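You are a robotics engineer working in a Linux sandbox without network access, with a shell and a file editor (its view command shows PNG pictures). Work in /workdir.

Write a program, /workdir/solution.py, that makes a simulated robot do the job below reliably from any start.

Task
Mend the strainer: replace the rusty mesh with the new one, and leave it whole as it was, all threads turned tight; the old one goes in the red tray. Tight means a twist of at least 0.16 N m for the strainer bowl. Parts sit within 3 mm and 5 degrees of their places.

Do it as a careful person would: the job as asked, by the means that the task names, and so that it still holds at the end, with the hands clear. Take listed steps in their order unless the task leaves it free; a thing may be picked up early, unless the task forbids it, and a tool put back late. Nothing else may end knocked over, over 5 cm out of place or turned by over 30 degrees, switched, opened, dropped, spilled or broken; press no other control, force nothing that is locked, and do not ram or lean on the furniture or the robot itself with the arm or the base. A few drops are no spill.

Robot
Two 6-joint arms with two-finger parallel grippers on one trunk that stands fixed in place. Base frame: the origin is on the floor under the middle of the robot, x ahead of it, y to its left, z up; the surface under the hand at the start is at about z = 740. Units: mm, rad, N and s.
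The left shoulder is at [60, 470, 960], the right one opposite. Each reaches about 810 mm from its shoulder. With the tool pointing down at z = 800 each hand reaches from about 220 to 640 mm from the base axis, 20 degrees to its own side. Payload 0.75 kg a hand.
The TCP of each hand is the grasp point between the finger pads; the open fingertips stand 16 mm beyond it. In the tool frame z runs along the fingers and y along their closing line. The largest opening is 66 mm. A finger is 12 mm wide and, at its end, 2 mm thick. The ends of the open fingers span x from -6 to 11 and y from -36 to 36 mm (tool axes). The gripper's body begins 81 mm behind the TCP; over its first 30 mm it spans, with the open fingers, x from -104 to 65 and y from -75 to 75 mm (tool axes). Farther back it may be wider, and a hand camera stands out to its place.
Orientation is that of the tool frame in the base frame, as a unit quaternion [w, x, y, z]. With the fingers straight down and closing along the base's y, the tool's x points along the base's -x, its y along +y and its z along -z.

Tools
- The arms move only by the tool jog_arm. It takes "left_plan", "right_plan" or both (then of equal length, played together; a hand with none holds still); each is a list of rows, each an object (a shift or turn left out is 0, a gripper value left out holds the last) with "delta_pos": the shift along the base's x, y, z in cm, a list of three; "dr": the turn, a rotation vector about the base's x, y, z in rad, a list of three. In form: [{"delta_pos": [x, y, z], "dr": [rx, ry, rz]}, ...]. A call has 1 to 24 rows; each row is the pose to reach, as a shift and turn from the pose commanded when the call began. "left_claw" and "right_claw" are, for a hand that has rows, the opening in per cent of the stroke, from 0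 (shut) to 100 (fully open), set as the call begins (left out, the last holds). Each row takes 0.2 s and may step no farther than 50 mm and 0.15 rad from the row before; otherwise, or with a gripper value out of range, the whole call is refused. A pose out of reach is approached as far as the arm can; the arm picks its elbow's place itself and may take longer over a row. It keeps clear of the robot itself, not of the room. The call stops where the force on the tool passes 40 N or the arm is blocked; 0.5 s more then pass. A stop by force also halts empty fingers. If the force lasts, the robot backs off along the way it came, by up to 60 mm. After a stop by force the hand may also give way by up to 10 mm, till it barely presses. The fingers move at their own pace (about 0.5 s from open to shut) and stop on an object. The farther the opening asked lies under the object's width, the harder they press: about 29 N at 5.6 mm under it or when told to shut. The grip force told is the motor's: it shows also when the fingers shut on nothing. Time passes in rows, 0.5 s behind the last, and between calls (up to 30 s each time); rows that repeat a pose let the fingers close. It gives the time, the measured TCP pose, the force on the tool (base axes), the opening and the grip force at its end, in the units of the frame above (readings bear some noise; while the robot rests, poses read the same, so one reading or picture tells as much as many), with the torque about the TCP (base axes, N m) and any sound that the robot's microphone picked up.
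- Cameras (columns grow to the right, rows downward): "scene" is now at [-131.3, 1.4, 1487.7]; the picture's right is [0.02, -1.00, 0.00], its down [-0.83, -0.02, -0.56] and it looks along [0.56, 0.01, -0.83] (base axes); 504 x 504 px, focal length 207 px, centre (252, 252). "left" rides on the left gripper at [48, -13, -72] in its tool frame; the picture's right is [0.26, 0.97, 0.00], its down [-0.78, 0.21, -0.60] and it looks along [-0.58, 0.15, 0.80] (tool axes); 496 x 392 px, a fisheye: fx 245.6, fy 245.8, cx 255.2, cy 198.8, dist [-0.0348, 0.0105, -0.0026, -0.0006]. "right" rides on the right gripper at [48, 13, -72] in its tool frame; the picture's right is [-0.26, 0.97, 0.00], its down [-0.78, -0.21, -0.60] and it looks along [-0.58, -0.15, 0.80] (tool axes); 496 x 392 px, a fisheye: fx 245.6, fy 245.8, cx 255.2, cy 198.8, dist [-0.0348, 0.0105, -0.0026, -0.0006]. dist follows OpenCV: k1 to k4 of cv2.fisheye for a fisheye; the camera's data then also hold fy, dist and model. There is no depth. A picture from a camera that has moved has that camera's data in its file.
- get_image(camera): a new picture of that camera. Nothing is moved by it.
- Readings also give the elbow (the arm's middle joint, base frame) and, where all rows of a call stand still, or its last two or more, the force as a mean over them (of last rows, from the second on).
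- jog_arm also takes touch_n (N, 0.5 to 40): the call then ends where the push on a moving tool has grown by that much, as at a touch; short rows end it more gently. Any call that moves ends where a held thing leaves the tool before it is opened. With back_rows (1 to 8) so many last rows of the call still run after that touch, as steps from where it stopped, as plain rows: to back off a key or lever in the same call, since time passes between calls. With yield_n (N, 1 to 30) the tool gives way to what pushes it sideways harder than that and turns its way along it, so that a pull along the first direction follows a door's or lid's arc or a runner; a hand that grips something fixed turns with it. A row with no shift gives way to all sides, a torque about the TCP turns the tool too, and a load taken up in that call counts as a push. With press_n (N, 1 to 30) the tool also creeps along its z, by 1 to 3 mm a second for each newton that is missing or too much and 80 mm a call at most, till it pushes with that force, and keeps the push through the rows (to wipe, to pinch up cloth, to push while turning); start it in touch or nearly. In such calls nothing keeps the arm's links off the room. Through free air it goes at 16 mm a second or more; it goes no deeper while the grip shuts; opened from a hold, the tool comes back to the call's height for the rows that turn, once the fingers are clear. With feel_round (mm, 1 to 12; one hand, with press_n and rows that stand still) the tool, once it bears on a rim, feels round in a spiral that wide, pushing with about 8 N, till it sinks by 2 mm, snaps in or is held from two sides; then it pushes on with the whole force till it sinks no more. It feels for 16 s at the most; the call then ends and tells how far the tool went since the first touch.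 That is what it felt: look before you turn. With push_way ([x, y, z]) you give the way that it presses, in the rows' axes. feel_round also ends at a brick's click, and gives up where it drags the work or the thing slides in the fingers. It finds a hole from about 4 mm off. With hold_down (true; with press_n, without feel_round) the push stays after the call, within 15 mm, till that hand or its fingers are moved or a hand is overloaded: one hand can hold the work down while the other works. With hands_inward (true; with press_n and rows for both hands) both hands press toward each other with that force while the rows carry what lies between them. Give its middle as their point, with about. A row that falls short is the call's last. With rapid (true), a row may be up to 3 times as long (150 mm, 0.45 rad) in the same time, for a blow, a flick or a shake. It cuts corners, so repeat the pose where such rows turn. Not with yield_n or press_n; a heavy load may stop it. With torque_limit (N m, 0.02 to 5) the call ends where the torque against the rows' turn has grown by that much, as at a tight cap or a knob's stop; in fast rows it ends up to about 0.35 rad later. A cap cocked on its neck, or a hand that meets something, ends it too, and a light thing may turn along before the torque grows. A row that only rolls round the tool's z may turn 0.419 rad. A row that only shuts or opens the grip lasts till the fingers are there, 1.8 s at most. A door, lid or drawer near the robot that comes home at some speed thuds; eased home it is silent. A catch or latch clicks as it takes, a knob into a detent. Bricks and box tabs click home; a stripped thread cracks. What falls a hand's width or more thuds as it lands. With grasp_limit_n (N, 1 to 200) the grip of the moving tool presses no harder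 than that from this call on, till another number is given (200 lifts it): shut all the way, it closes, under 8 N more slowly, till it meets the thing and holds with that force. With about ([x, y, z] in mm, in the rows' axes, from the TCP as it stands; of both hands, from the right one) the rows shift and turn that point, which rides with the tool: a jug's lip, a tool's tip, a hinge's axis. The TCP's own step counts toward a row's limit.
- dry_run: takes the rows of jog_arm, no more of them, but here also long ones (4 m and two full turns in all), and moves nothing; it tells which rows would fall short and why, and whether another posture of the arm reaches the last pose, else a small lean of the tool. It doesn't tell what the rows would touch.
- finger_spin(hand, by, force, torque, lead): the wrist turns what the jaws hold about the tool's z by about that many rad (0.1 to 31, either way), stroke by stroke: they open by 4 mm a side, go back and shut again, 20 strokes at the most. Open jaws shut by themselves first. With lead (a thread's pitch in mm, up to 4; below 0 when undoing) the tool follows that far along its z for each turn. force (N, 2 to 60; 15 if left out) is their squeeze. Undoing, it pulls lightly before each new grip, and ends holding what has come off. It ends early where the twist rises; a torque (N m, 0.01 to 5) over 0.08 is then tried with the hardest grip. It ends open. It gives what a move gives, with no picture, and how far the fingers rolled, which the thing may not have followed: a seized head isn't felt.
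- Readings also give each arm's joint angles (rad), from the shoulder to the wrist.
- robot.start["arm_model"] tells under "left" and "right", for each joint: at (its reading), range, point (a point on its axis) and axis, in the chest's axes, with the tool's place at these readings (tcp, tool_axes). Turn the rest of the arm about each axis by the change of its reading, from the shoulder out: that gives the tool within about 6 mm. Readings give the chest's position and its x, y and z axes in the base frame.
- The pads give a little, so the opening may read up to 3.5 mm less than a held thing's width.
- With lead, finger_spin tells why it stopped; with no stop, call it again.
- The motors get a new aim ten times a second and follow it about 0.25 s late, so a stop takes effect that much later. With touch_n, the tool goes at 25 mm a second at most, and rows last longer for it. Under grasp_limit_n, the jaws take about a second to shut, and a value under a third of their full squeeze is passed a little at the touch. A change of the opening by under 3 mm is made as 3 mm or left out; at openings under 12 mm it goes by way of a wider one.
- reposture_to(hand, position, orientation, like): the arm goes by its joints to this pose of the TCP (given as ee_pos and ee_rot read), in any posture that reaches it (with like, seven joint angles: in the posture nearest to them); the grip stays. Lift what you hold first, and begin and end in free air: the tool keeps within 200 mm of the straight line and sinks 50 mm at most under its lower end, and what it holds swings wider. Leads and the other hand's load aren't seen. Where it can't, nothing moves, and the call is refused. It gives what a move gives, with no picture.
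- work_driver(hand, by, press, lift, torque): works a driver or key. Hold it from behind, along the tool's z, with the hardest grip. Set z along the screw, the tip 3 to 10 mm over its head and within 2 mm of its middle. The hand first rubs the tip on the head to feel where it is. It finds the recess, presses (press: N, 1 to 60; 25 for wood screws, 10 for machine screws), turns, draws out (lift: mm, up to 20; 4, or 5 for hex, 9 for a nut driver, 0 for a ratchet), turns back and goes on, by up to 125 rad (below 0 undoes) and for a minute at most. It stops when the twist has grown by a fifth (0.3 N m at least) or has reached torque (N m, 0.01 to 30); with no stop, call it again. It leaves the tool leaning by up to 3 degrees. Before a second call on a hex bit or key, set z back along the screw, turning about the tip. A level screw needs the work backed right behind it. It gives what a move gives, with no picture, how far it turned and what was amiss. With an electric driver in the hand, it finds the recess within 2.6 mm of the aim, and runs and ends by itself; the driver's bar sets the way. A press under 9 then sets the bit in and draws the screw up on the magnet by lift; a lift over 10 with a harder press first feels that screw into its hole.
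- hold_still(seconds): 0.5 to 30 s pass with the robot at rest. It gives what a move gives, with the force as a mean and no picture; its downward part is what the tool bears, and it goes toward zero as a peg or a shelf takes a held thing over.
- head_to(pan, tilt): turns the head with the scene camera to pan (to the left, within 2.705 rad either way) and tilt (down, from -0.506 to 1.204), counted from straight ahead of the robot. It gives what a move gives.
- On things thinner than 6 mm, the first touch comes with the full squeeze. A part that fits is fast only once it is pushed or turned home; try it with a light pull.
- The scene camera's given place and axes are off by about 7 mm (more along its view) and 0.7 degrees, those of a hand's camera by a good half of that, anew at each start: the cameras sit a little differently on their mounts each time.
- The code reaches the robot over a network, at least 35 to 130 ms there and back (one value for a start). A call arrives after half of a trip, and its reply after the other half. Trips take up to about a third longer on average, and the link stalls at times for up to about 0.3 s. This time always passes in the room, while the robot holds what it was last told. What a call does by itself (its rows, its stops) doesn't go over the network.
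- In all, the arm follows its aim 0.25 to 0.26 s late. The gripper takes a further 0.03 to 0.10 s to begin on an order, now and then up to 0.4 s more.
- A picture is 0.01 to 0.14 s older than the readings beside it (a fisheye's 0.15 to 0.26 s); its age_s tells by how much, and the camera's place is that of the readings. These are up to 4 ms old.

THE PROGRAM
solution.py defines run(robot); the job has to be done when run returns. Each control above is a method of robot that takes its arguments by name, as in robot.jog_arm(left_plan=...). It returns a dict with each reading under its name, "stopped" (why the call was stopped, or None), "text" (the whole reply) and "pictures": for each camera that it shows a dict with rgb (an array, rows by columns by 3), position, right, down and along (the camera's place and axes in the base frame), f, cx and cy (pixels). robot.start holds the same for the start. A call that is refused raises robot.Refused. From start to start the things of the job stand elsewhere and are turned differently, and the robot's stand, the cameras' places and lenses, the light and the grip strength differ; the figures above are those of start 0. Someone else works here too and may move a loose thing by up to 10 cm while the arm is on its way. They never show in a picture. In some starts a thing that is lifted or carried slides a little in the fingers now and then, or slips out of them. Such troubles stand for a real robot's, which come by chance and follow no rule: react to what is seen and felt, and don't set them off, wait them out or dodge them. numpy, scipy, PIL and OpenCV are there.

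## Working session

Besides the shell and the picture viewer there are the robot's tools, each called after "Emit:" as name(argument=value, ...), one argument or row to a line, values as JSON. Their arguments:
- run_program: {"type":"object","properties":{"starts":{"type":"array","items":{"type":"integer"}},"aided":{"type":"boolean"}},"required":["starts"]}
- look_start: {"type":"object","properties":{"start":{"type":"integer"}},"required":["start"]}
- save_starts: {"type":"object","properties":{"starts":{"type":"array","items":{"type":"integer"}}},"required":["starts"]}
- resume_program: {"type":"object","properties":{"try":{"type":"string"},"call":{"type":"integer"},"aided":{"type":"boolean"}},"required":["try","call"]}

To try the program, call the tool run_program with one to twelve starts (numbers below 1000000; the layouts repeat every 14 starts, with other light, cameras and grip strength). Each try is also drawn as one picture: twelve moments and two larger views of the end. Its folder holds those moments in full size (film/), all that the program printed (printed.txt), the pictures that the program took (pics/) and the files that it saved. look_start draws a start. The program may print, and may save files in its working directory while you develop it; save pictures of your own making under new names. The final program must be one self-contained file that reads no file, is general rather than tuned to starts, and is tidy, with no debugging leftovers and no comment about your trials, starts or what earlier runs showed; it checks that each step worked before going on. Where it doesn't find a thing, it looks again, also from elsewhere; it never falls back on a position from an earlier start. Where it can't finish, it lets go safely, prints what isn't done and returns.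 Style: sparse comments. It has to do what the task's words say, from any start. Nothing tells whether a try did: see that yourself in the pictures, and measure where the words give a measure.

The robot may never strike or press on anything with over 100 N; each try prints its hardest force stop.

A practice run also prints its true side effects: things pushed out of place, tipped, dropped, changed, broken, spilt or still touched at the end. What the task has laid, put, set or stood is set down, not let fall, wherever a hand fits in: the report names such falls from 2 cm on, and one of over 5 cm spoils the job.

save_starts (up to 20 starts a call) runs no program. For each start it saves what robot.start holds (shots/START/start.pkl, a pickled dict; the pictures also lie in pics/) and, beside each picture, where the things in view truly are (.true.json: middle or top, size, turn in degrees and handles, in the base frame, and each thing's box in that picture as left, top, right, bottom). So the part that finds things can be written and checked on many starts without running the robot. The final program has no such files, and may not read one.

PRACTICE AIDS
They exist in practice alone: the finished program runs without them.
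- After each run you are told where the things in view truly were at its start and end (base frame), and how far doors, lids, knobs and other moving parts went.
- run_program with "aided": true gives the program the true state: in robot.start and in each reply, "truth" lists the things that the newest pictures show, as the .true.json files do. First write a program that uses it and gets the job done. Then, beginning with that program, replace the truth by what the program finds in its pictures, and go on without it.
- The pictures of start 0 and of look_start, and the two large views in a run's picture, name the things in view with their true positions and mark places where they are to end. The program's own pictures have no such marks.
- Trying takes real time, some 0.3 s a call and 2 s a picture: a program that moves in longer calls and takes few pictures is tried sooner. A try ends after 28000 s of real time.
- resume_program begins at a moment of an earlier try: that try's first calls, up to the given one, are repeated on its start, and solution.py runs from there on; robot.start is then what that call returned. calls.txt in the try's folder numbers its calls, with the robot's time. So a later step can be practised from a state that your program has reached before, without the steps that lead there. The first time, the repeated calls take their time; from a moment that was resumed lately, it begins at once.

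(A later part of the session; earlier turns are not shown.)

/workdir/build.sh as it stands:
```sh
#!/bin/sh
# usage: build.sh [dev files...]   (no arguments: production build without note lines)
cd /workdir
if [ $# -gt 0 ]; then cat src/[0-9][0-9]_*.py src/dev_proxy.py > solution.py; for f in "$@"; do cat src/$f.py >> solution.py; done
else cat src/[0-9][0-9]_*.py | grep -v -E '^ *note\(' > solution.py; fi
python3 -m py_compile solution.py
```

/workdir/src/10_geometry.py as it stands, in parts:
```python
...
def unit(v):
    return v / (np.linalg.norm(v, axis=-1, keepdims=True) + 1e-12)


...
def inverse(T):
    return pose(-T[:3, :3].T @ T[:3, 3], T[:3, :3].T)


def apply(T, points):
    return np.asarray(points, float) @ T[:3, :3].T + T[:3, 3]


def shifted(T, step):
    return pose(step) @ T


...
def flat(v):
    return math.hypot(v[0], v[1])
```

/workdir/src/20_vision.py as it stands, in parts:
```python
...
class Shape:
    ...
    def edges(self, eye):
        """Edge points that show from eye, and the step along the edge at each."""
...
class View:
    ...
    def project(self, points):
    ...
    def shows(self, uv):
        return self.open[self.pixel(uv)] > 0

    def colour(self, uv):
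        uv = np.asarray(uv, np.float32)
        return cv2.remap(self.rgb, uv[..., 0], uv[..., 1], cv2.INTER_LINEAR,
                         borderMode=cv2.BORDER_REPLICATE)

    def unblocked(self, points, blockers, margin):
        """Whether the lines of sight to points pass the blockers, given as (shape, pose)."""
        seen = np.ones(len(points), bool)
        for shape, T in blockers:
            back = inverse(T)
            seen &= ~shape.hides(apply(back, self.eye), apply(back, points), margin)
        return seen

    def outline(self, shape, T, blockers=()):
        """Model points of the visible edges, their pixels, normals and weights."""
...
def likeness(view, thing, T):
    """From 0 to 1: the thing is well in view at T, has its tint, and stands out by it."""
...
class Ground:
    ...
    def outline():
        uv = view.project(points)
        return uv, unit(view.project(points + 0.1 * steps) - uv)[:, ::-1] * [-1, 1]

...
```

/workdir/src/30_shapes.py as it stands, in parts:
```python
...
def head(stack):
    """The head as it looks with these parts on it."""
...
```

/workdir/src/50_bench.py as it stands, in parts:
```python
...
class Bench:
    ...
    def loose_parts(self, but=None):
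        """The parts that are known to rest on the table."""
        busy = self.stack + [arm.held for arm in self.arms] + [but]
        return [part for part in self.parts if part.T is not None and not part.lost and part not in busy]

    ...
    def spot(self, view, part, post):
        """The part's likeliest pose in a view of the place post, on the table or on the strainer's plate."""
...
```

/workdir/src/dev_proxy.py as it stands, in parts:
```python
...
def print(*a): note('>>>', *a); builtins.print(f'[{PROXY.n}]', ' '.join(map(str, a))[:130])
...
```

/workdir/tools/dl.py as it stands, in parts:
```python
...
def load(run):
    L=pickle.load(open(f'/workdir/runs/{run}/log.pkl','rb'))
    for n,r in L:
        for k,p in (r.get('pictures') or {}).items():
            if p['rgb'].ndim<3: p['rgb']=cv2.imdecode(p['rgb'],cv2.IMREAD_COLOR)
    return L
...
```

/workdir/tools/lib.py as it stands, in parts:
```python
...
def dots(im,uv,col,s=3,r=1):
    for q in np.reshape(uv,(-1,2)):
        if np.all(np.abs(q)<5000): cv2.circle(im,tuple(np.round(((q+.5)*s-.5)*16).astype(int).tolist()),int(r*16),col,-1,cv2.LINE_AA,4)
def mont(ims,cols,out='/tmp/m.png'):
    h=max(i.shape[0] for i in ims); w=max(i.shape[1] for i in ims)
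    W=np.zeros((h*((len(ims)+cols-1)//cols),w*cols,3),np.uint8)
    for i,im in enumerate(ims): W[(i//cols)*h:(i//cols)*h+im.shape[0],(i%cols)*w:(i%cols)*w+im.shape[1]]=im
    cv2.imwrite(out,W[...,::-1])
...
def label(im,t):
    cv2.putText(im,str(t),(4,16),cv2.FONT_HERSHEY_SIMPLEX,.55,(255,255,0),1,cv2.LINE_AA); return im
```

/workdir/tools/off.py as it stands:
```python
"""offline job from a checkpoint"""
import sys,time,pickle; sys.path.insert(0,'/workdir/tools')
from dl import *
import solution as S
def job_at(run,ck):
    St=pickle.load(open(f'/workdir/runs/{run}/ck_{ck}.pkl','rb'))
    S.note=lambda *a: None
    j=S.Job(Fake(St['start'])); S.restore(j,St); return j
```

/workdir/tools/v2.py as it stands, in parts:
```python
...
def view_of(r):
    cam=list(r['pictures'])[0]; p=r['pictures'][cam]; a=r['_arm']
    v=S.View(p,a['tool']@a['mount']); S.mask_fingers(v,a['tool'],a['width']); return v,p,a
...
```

View /tmp/m.png

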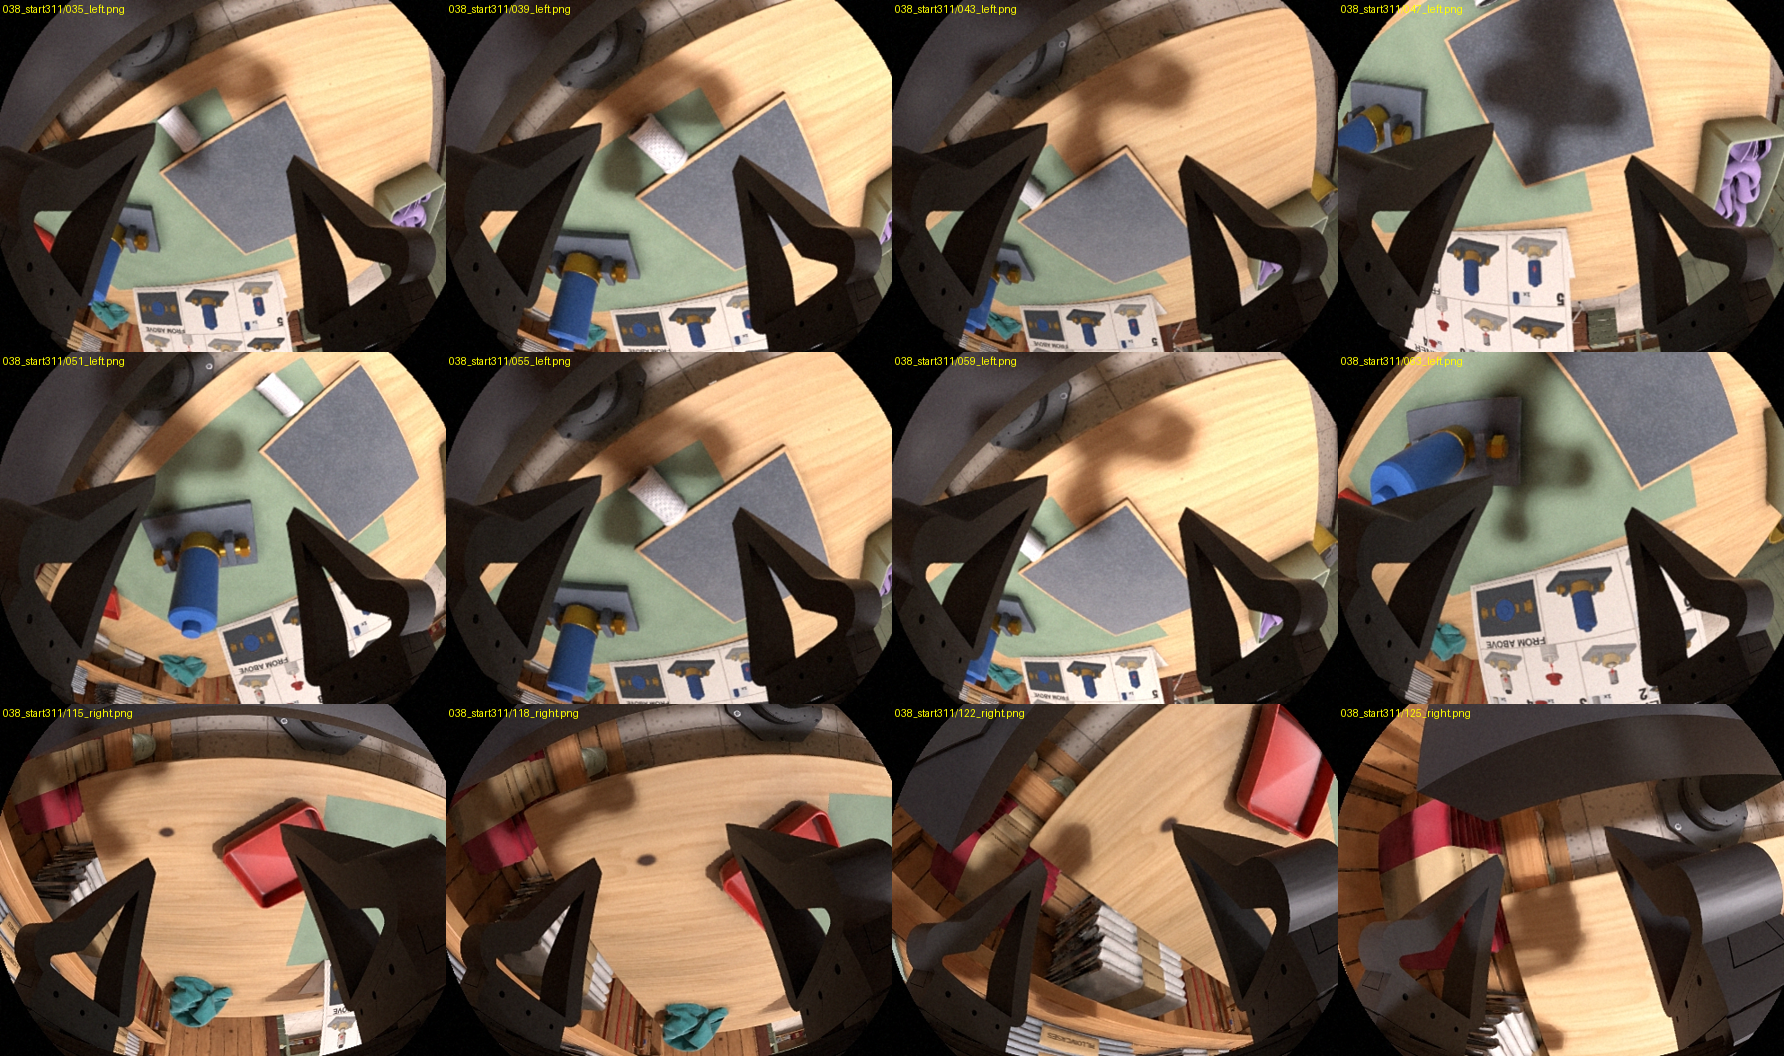

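```bash
cd /workdir && ./build.sh none && tail -3 solution.py
```

```text
        tr('head')
    job.done = len(steps); mark('end')
```

Emit:
run_program(
  starts=[311,302,309],
  aided=true,
)

```text
start 311: the program ran to its end; ended at 305 s after 134 calls; force stops 5, the hardest at 49 N; side effects: none; picture: runs/039_start311/film.png
truly, at the start (base frame, mm): strainer head middle [392.0, -10.0, 799.0], turned -121.0 degrees; new mesh middle [288.0, 211.0, 754.0], turned -82.0 degrees; strainer cover middle [392.0, -10.0, 856.0], turned -121.0 degrees; scrap top [351.0, -342.0, 744.0], turned -57.0 degrees; strainer board middle [438.0, 260.0, 744.0], turned -82.0 degrees; red tray middle [351.0, -342.0, 755.0], turned -57.0 degrees
truly, at the end (base frame, mm): strainer head middle [392.0, -10.0, 799.0], turned -121.0 degrees; new mesh middle [288.0, 211.0, 754.0], turned -82.0 degrees; strainer cover middle [392.0, -10.0, 856.0], turned -121.0 degrees; scrap top [351.0, -342.0, 744.0], turned -57.0 degrees; red tray middle [351.0, -342.0, 755.0], turned -57.0 degrees; strainer board middle [438.0, 260.0, 744.0], turned -82.0 degrees; purple towel middle [611.0, 519.0, 768.0], its own corners [[577.0, 558.0, 775.0], [549.0, 487.0, 803.0], [700.0, 463.0, 786.0], [702.0, 583.0, 757.0]], 19% lying open; green linen box middle [610.0, 520.0, 775.0], turned -90.0 degrees; banded pack of pillowcases middle [378.0, -786.0, 967.0], turned 179.0 degrees; banded pack of pillowcases middle [378.0, -786.0, 932.0], turned -178.0 degrees; banded pack of pillowcases middle [378.0, -786.0, 897.0], turned -178.0 degrees
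[102] While fetching the new mesh: the new mesh is not where it was.
[115] While fetching the new mesh: the right arm was stopped: stopped in row 14 (right hand): the force on the tool passed its limit at 
[119] While fetching the new mesh: the right arm was stopped: stopped in row 8 (right hand): the force on the tool passed its limit at 4
[123] While fetching the new mesh: the right arm was stopped: stopped in row 7 (right hand): the force on the tool passed its limit at 4
[127] While fetching the new mesh: the right arm was stopped: stopped in row 7 (right hand): the force on the tool passed its limit at 4
[131] While fetching the new mesh: the right arm was stopped: stopped in row 8 (right hand): the force on the tool passed its limit at 4
[134] NOT DONE fetching the new mesh

start 302: the program ran to its end; ended at 636 s after 453 calls; force stops 0; side effects: none; picture: runs/039_start302/film.png
truly, at the start (base frame, mm): strainer head middle [377.0, -51.0, 799.0], turned -38.0 degrees; new mesh middle [412.0, 267.0, 774.0], turned 146.0 degrees; strainer cover middle [377.0, -51.0, 856.0], turned -38.0 degrees; scrap top [385.0, -307.0, 744.0], turned -100.0 degrees; red tray middle [385.0, -307.0, 755.0], turned -100.0 degrees; strainer board middle [439.0, 258.0, 744.0], turned -69.0 degrees; leaflet middle [743.0, -2.0, 873.0], turned -82.0 degrees
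truly, at the end (base frame, mm): strainer head middle [376.0, -54.0, 799.0], turned -38.0 degrees; new mesh middle [377.0, -54.0, 824.0], turned 161.0 degrees; strainer cover middle [376.0, -54.0, 856.0], turned -40.0 degrees; rusty mesh middle [385.0, -307.0, 770.0], turned -69.0 degrees; scrap top [385.0, -307.0, 744.0], turned -100.0 degrees; red tray middle [385.0, -307.0, 755.0], turned -100.0 degrees; strainer board middle [439.0, 258.0, 744.0], turned -69.0 degrees; purple towel middle [611.0, 519.0, 768.0], its own corners [[577.0, 558.0, 775.0], [549.0, 487.0, 803.0], [700.0, 463.0, 786.0], [702.0, 583.0, 757.0]], 19% lying open; green linen box middle [610.0, 520.0, 775.0], turned -90.0 degrees; banded pack of pillowcases middle [378.0, -786.0, 967.0], turned 179.0 degrees; banded pack of pillowcases middle [378.0, -786.0, 932.0], turned -178.0 degrees; banded pack of pillowcases middle [378.0, -786.0, 897.0], turned -178.0 degrees
[162] While taking off the keeper: the keeper does not come off.

start 309: the program ran to its end; ended at 603 s after 435 calls; force stops 0; side effects: none; picture: runs/039_start309/film.png
truly, at the start (base frame, mm): strainer head middle [497.0, -147.0, 799.0], turned -165.0 degrees; new mesh middle [519.0, 122.0, 774.0], turned 180.0 degrees; strainer cover middle [497.0, -147.0, 856.0], turned -165.0 degrees; scrap top [419.0, -397.0, 744.0], turned -71.0 degrees; red tray middle [419.0, -397.0, 755.0], turned -71.0 degrees; strainer board middle [500.0, 188.0, 744.0], turned -89.0 degrees
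truly, at the end (base frame, mm): strainer head middle [497.0, -147.0, 799.0], turned -165.0 degrees; new mesh middle [496.0, -146.0, 824.0], turned 147.0 degrees; strainer cover middle [497.0, -147.0, 856.0], turned -165.0 degrees; rusty mesh middle [420.0, -397.0, 770.0], turned 177.0 degrees; scrap top [419.0, -397.0, 744.0], turned -71.0 degrees; red tray middle [419.0, -397.0, 755.0], turned -71.0 degrees; strainer board middle [500.0, 188.0, 744.0], turned -89.0 degrees; purple towel middle [661.0, 468.0, 768.0], its own corners [[627.0, 507.0, 775.0], [599.0, 437.0, 803.0], [750.0, 412.0, 786.0], [752.0, 532.0, 757.0]], 19% lying open; green linen box middle [660.0, 470.0, 775.0], turned -90.0 degrees; banded pack of pillowcases middle [428.0, -836.0, 967.0], turned 179.0 degrees
```

```bash
cd /workdir; cut -c1-150 runs/039_start311/notes.txt | grep -v -E "\] (view|TRUE|!!)" | head -50
```

```text
[0 0s] ===== finding the strainer
[4 7s] survey ([395.7 -10.6 741. ] 0.807) ([ 354.6 -353.4  740.7] 0.727)
[4 7s] ===== sighting it with the left hand
[13 26s] calibrated [  0.    6.7   5.4  56.2 -35.4  -0.5] [ 6.3 10.6  6.3] [389.4 -21.1 740.5]
[13 26s] ===== sighting it with the right hand
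[23 46s] calibrated [  0.   12.8   9.5 -22.4 -24.3 -15.2] [-0.4  1.1  7.8] [396.1 -11.7 740.3]
[23 46s] ===== fetching the new mesh
[27 54s] search new mesh [340. 230. 740.] [321.2 216.1 756.1] [-1.  -0.1  0. ] 0.793
[30 60s] search new mesh [295.3 213.1 756.3] [218.7 344.2 755.1] [-0. -1. -0.] 0.724
[33 67s] search new mesh [218.3 318.1 755. ] [217.6 436.1 775.1] [-0. -1.  0.] 0.76
[36 74s] search new mesh [520. 230. 740.] [570.2 323.2 752. ] [ 0.1 -1.   0. ] 0.495
[39 81s] search new mesh [340.  60. 740.] [320.8 216.7 755.3] [-1.  -0.1  0. ] 0.792
[42 88s] search new mesh [295.  213.  755.7] [218.3 343.4 761.1] [-0. -1. -0.] 0.749
[45 95s] search new mesh [217.9 317.3 761. ] [218.2 437.5 771. ] [-0. -1.  0.] 0.718
[48 103s] search new mesh [520.  60. 740.] [549.7 225.6 755.3] [ 0.1 -1.  -0. ] 0.519
[51 111s] search new mesh [553.4 199.8 755. ] [688.  215.5 755.8] [-0.1 -1.  -0. ] 0.579
[54 118s] search new mesh [685.1 189.5 755.7] [714.7 190.1 750.7] [-0.3 -1.  -0. ] 0.559
[58 129s] search new mesh [340. -70. 740.] [229.4 -42.3 749.9] [-1.  0.  0.] 0.539
[61 136s] search new mesh [203.3 -41.9 750.3] [318.5 217.2 756.1] [-1.  -0.1 -0. ] 0.732
[65 146s] search new mesh [292.6 213.6 756.1] [218.8 357.  754.1] [-0. -1.  0.] 0.715
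[69 157s] search new mesh [520. -70. 740.] [416.8 -61.4 772.8] [-0.5 -0.9 -0. ] 0.629
[72 164s] search new mesh [403.1 -83.7 772.1] [358.2 -72.6 772.6] [ 0.9 -0.5 -0. ] 0.548
[75 170s] search new mesh [380.5 -86.4 772.6] [228.9  -9.  752. ] [-1.  0. -0.] 0.507
[78 177s] search new mesh [ 340. -230.  740.] [ 228.3 -144.6  747.7] [-1.  0. -0.] 0.554
[81 184s] search new mesh [ 202.2 -144.5  747.7] [ 190.5 -177.2  761.6] [-0. -1.  0.] 0.601
[84 190s] search new mesh [ 190.3 -203.3  761.7] [ 211.4 -234.7  757.3] [-0. -1.  0.] 0.564
[87 197s] search new mesh [ 520. -230.  740.] [361.4 -96.2 773.7] [ 0.9 -0.5  0. ] 0.587
[90 204s] search new mesh [ 383.7 -109.7  773.7] [228.4 -38.4 749.7] [-1.  0. -0.] 0.482
[93 213s] search new mesh [ 340. -400.  740.] [ 228.8 -460.3  752.7] [-1.  0. -0.] 0.644
[96 220s] search new mesh [ 202.6 -460.   752.7] [ 209.2 -410.3  761.2] [-0. -1.  0.] 0.71
[99 225s] search new mesh [ 209.1 -436.4  761.3] [ 208.6 -408.8  769.7] [-0. -1.  0.] 0.746
[99 225s] erect new mesh right 1.74 (0 0 0.28)
[102 234s] new mesh [ 185.6 -463.4  756.5] [ 0.4 57.3  1.2] 0.543 0.253
[102 234s] >>> While fetching the new mesh: the new mesh is not where it was.
[107 244s] search new mesh [ 208.6 -435.   769.9] [ 209.1 -471.7  759.2] [ 0. -1.  0.] 0.64
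[110 251s] search new mesh [ 209.9 -497.9  759.3] [ 225.1 -556.2  744.6] [-1.  0. -0.] 0.714
[113 257s] search new mesh [ 198.9 -556.   744.5] [ 224.5 -567.1  750.1] [-1.  0.  0.] 0.721
[113 257s] erect new mesh right 2.57 (0.62 0 0)
[115 265s] >>> While fetching the new mesh: the right arm was stopped: stopped in row 14 (right hand): the force on the tool passed its limit at 49 N 
[117 269s] erect new mesh right 2.57 (0.62 0 0)
[119 273s] >>> While fetching the new mesh: the right arm was stopped: stopped in row 8 (right hand): the force on the tool passed its limit at 43 N (
[121 278s] erect new mesh right 2.57 (0.62 0 0)
[123 281s] >>> While fetching the new mesh: the right arm was stopped: stopped in row 7 (right hand): the force on the tool passed its limit at 40 N (
[125 286s] erect new mesh right 2.57 (0.62 0 0)
[127 289s] >>> While fetching the new mesh: the right arm was stopped: stopped in row 7 (right hand): the force on the tool passed its limit at 40 N (
[129 294s] erect new mesh right 2.57 (0.62 0 0)
[131 297s] >>> While fetching the new mesh: the right arm was stopped: stopped in row 8 (right hand): the force on the tool passed its limit at 44 N (
[134 305s] >>> NOT DONE fetching the new mesh
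```

```bash
cd /workdir; cat tools/v2.py | head -20; cat tools/dl.py | head -30; ls -la sets | head -30; du -sh runs/036_start212/log.pkl; python3 - <<'E'
import glob,pickle
for r in ('039_start311/ck_23','039_start302/ck_23','039_start309/ck_23','036_start212/ck_23','035_start208/ck_23','036_start210/ck_23'):
    try:
        g=pickle.load(open(f'/workdir/runs/{r}.pkl','rb'))['ground']; print(r,g.get('front'),g.get('side'))
    except Exception as e: print(r,e)
E
```

```text
import sys,time; sys.path.insert(0,'/workdir/tools')
from dl import *; from lib import mont,label,dots
import solution as S
def view_of(r):
    cam=list(r['pictures'])[0]; p=r['pictures'][cam]; a=r['_arm']
    v=S.View(p,a['tool']@a['mount']); S.mask_fingers(v,a['tool'],a['width']); return v,p,a
if __name__=='__main__':
    L=load(sys.argv[1]); ims=[]
    for i in map(int,sys.argv[2:]):
        v,p,a=view_of(L[i][1]); th=S.mesh('m'); post=a['tool'][:3,3]
        t=time.time()
        for ex in (0,1):
            f=S.search(v,th,lambda q:(q[:,0]>200)&(np.hypot(*(q-post[:2]).T)<280)&(np.hypot(*(q-[382,210]).T)>ex*90))
            print(i,ex,f.p,f.axis,'%.2f'%f.score,'%.1fs'%(time.time()-t))
            im=p['rgb'].copy(); dots(im,v.outline(th.shape,f.T)[1],(255,0,0),1); ims.append(label(im,i))
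    mont(ims,4)
import pickle, sys, cv2, numpy as np
sys.path.insert(0,'/workdir'); 
np.set_printoptions(precision=2, suppress=True, linewidth=200)
def load(run):
    L=pickle.load(open(f'/workdir/runs/{run}/log.pkl','rb'))
    for n,r in L:
        for k,p in (r.get('pictures') or {}).items():
            if p['rgb'].ndim<3: p['rgb']=cv2.imdecode(p['rgb'],cv2.IMREAD_COLOR)
    return L
class Fake:
    def __init__(s,start): s.start=start
total 81484
drwxr-xr-x  2 agent agent    4096 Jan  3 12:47 .
drwxr-xr-x 13 agent agent    4096 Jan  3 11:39 ..
-rw-r--r--  1 agent agent 2672871 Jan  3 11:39 030_start100.pkl
-rw-r--r--  1 agent agent 2859050 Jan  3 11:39 030_start102.pkl
-rw-r--r--  1 agent agent 2092814 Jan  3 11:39 030_start104.pkl
-rw-r--r--  1 agent agent 4741756 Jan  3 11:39 030_start107.pkl
-rw-r--r--  1 agent agent 2774248 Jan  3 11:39 031_start130.pkl
-rw-r--r--  1 agent agent  890087 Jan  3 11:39 033_start140.pkl
-rw-r--r--  1 agent agent 3016072 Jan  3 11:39 033_start142.pkl
-rw-r--r--  1 agent agent 4170915 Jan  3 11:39 033_start144.pkl
-rw-r--r--  1 agent agent 3122827 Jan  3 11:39 033_start145.pkl
-rw-r--r--  1 agent agent 4412401 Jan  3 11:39 033_start147.pkl
-rw-r--r--  1 agent agent 4780047 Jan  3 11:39 033_start149.pkl
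-rw-r--r--  1 agent agent 5381895 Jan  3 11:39 033_start151.pkl
-rw-r--r--  1 agent agent 2214037 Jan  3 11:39 033_start152.pkl
-rw-r--r--  1 agent agent 4643799 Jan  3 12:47 034_start140.pkl
-rw-r--r--  1 agent agent 5061872 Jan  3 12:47 034_start142.pkl
-rw-r--r--  1 agent agent 6477490 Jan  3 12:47 034_start144.pkl
-rw-r--r--  1 agent agent 5663603 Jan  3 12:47 034_start147.pkl
-rw-r--r--  1 agent agent 3691600 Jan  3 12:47 034_start149.pkl
-rw-r--r--  1 agent agent 3850875 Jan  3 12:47 034_start152.pkl
-rw-r--r--  1 agent agent 4687297 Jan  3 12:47 034_start153.pkl
-rw-r--r--  1 agent agent 6176980 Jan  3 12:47 034_start155.pkl
27M	runs/036_start212/log.pkl
039_start311/ck_23 230.0 -635.0
039_start302/ck_23 230.0 -610.0
039_start309/ck_23 280.0 -640.0
036_start212/ck_23 225.0 -625.0
035_start208/ck_23 230.0 -620.0
036_start210/ck_23 275.0 -595.0
```

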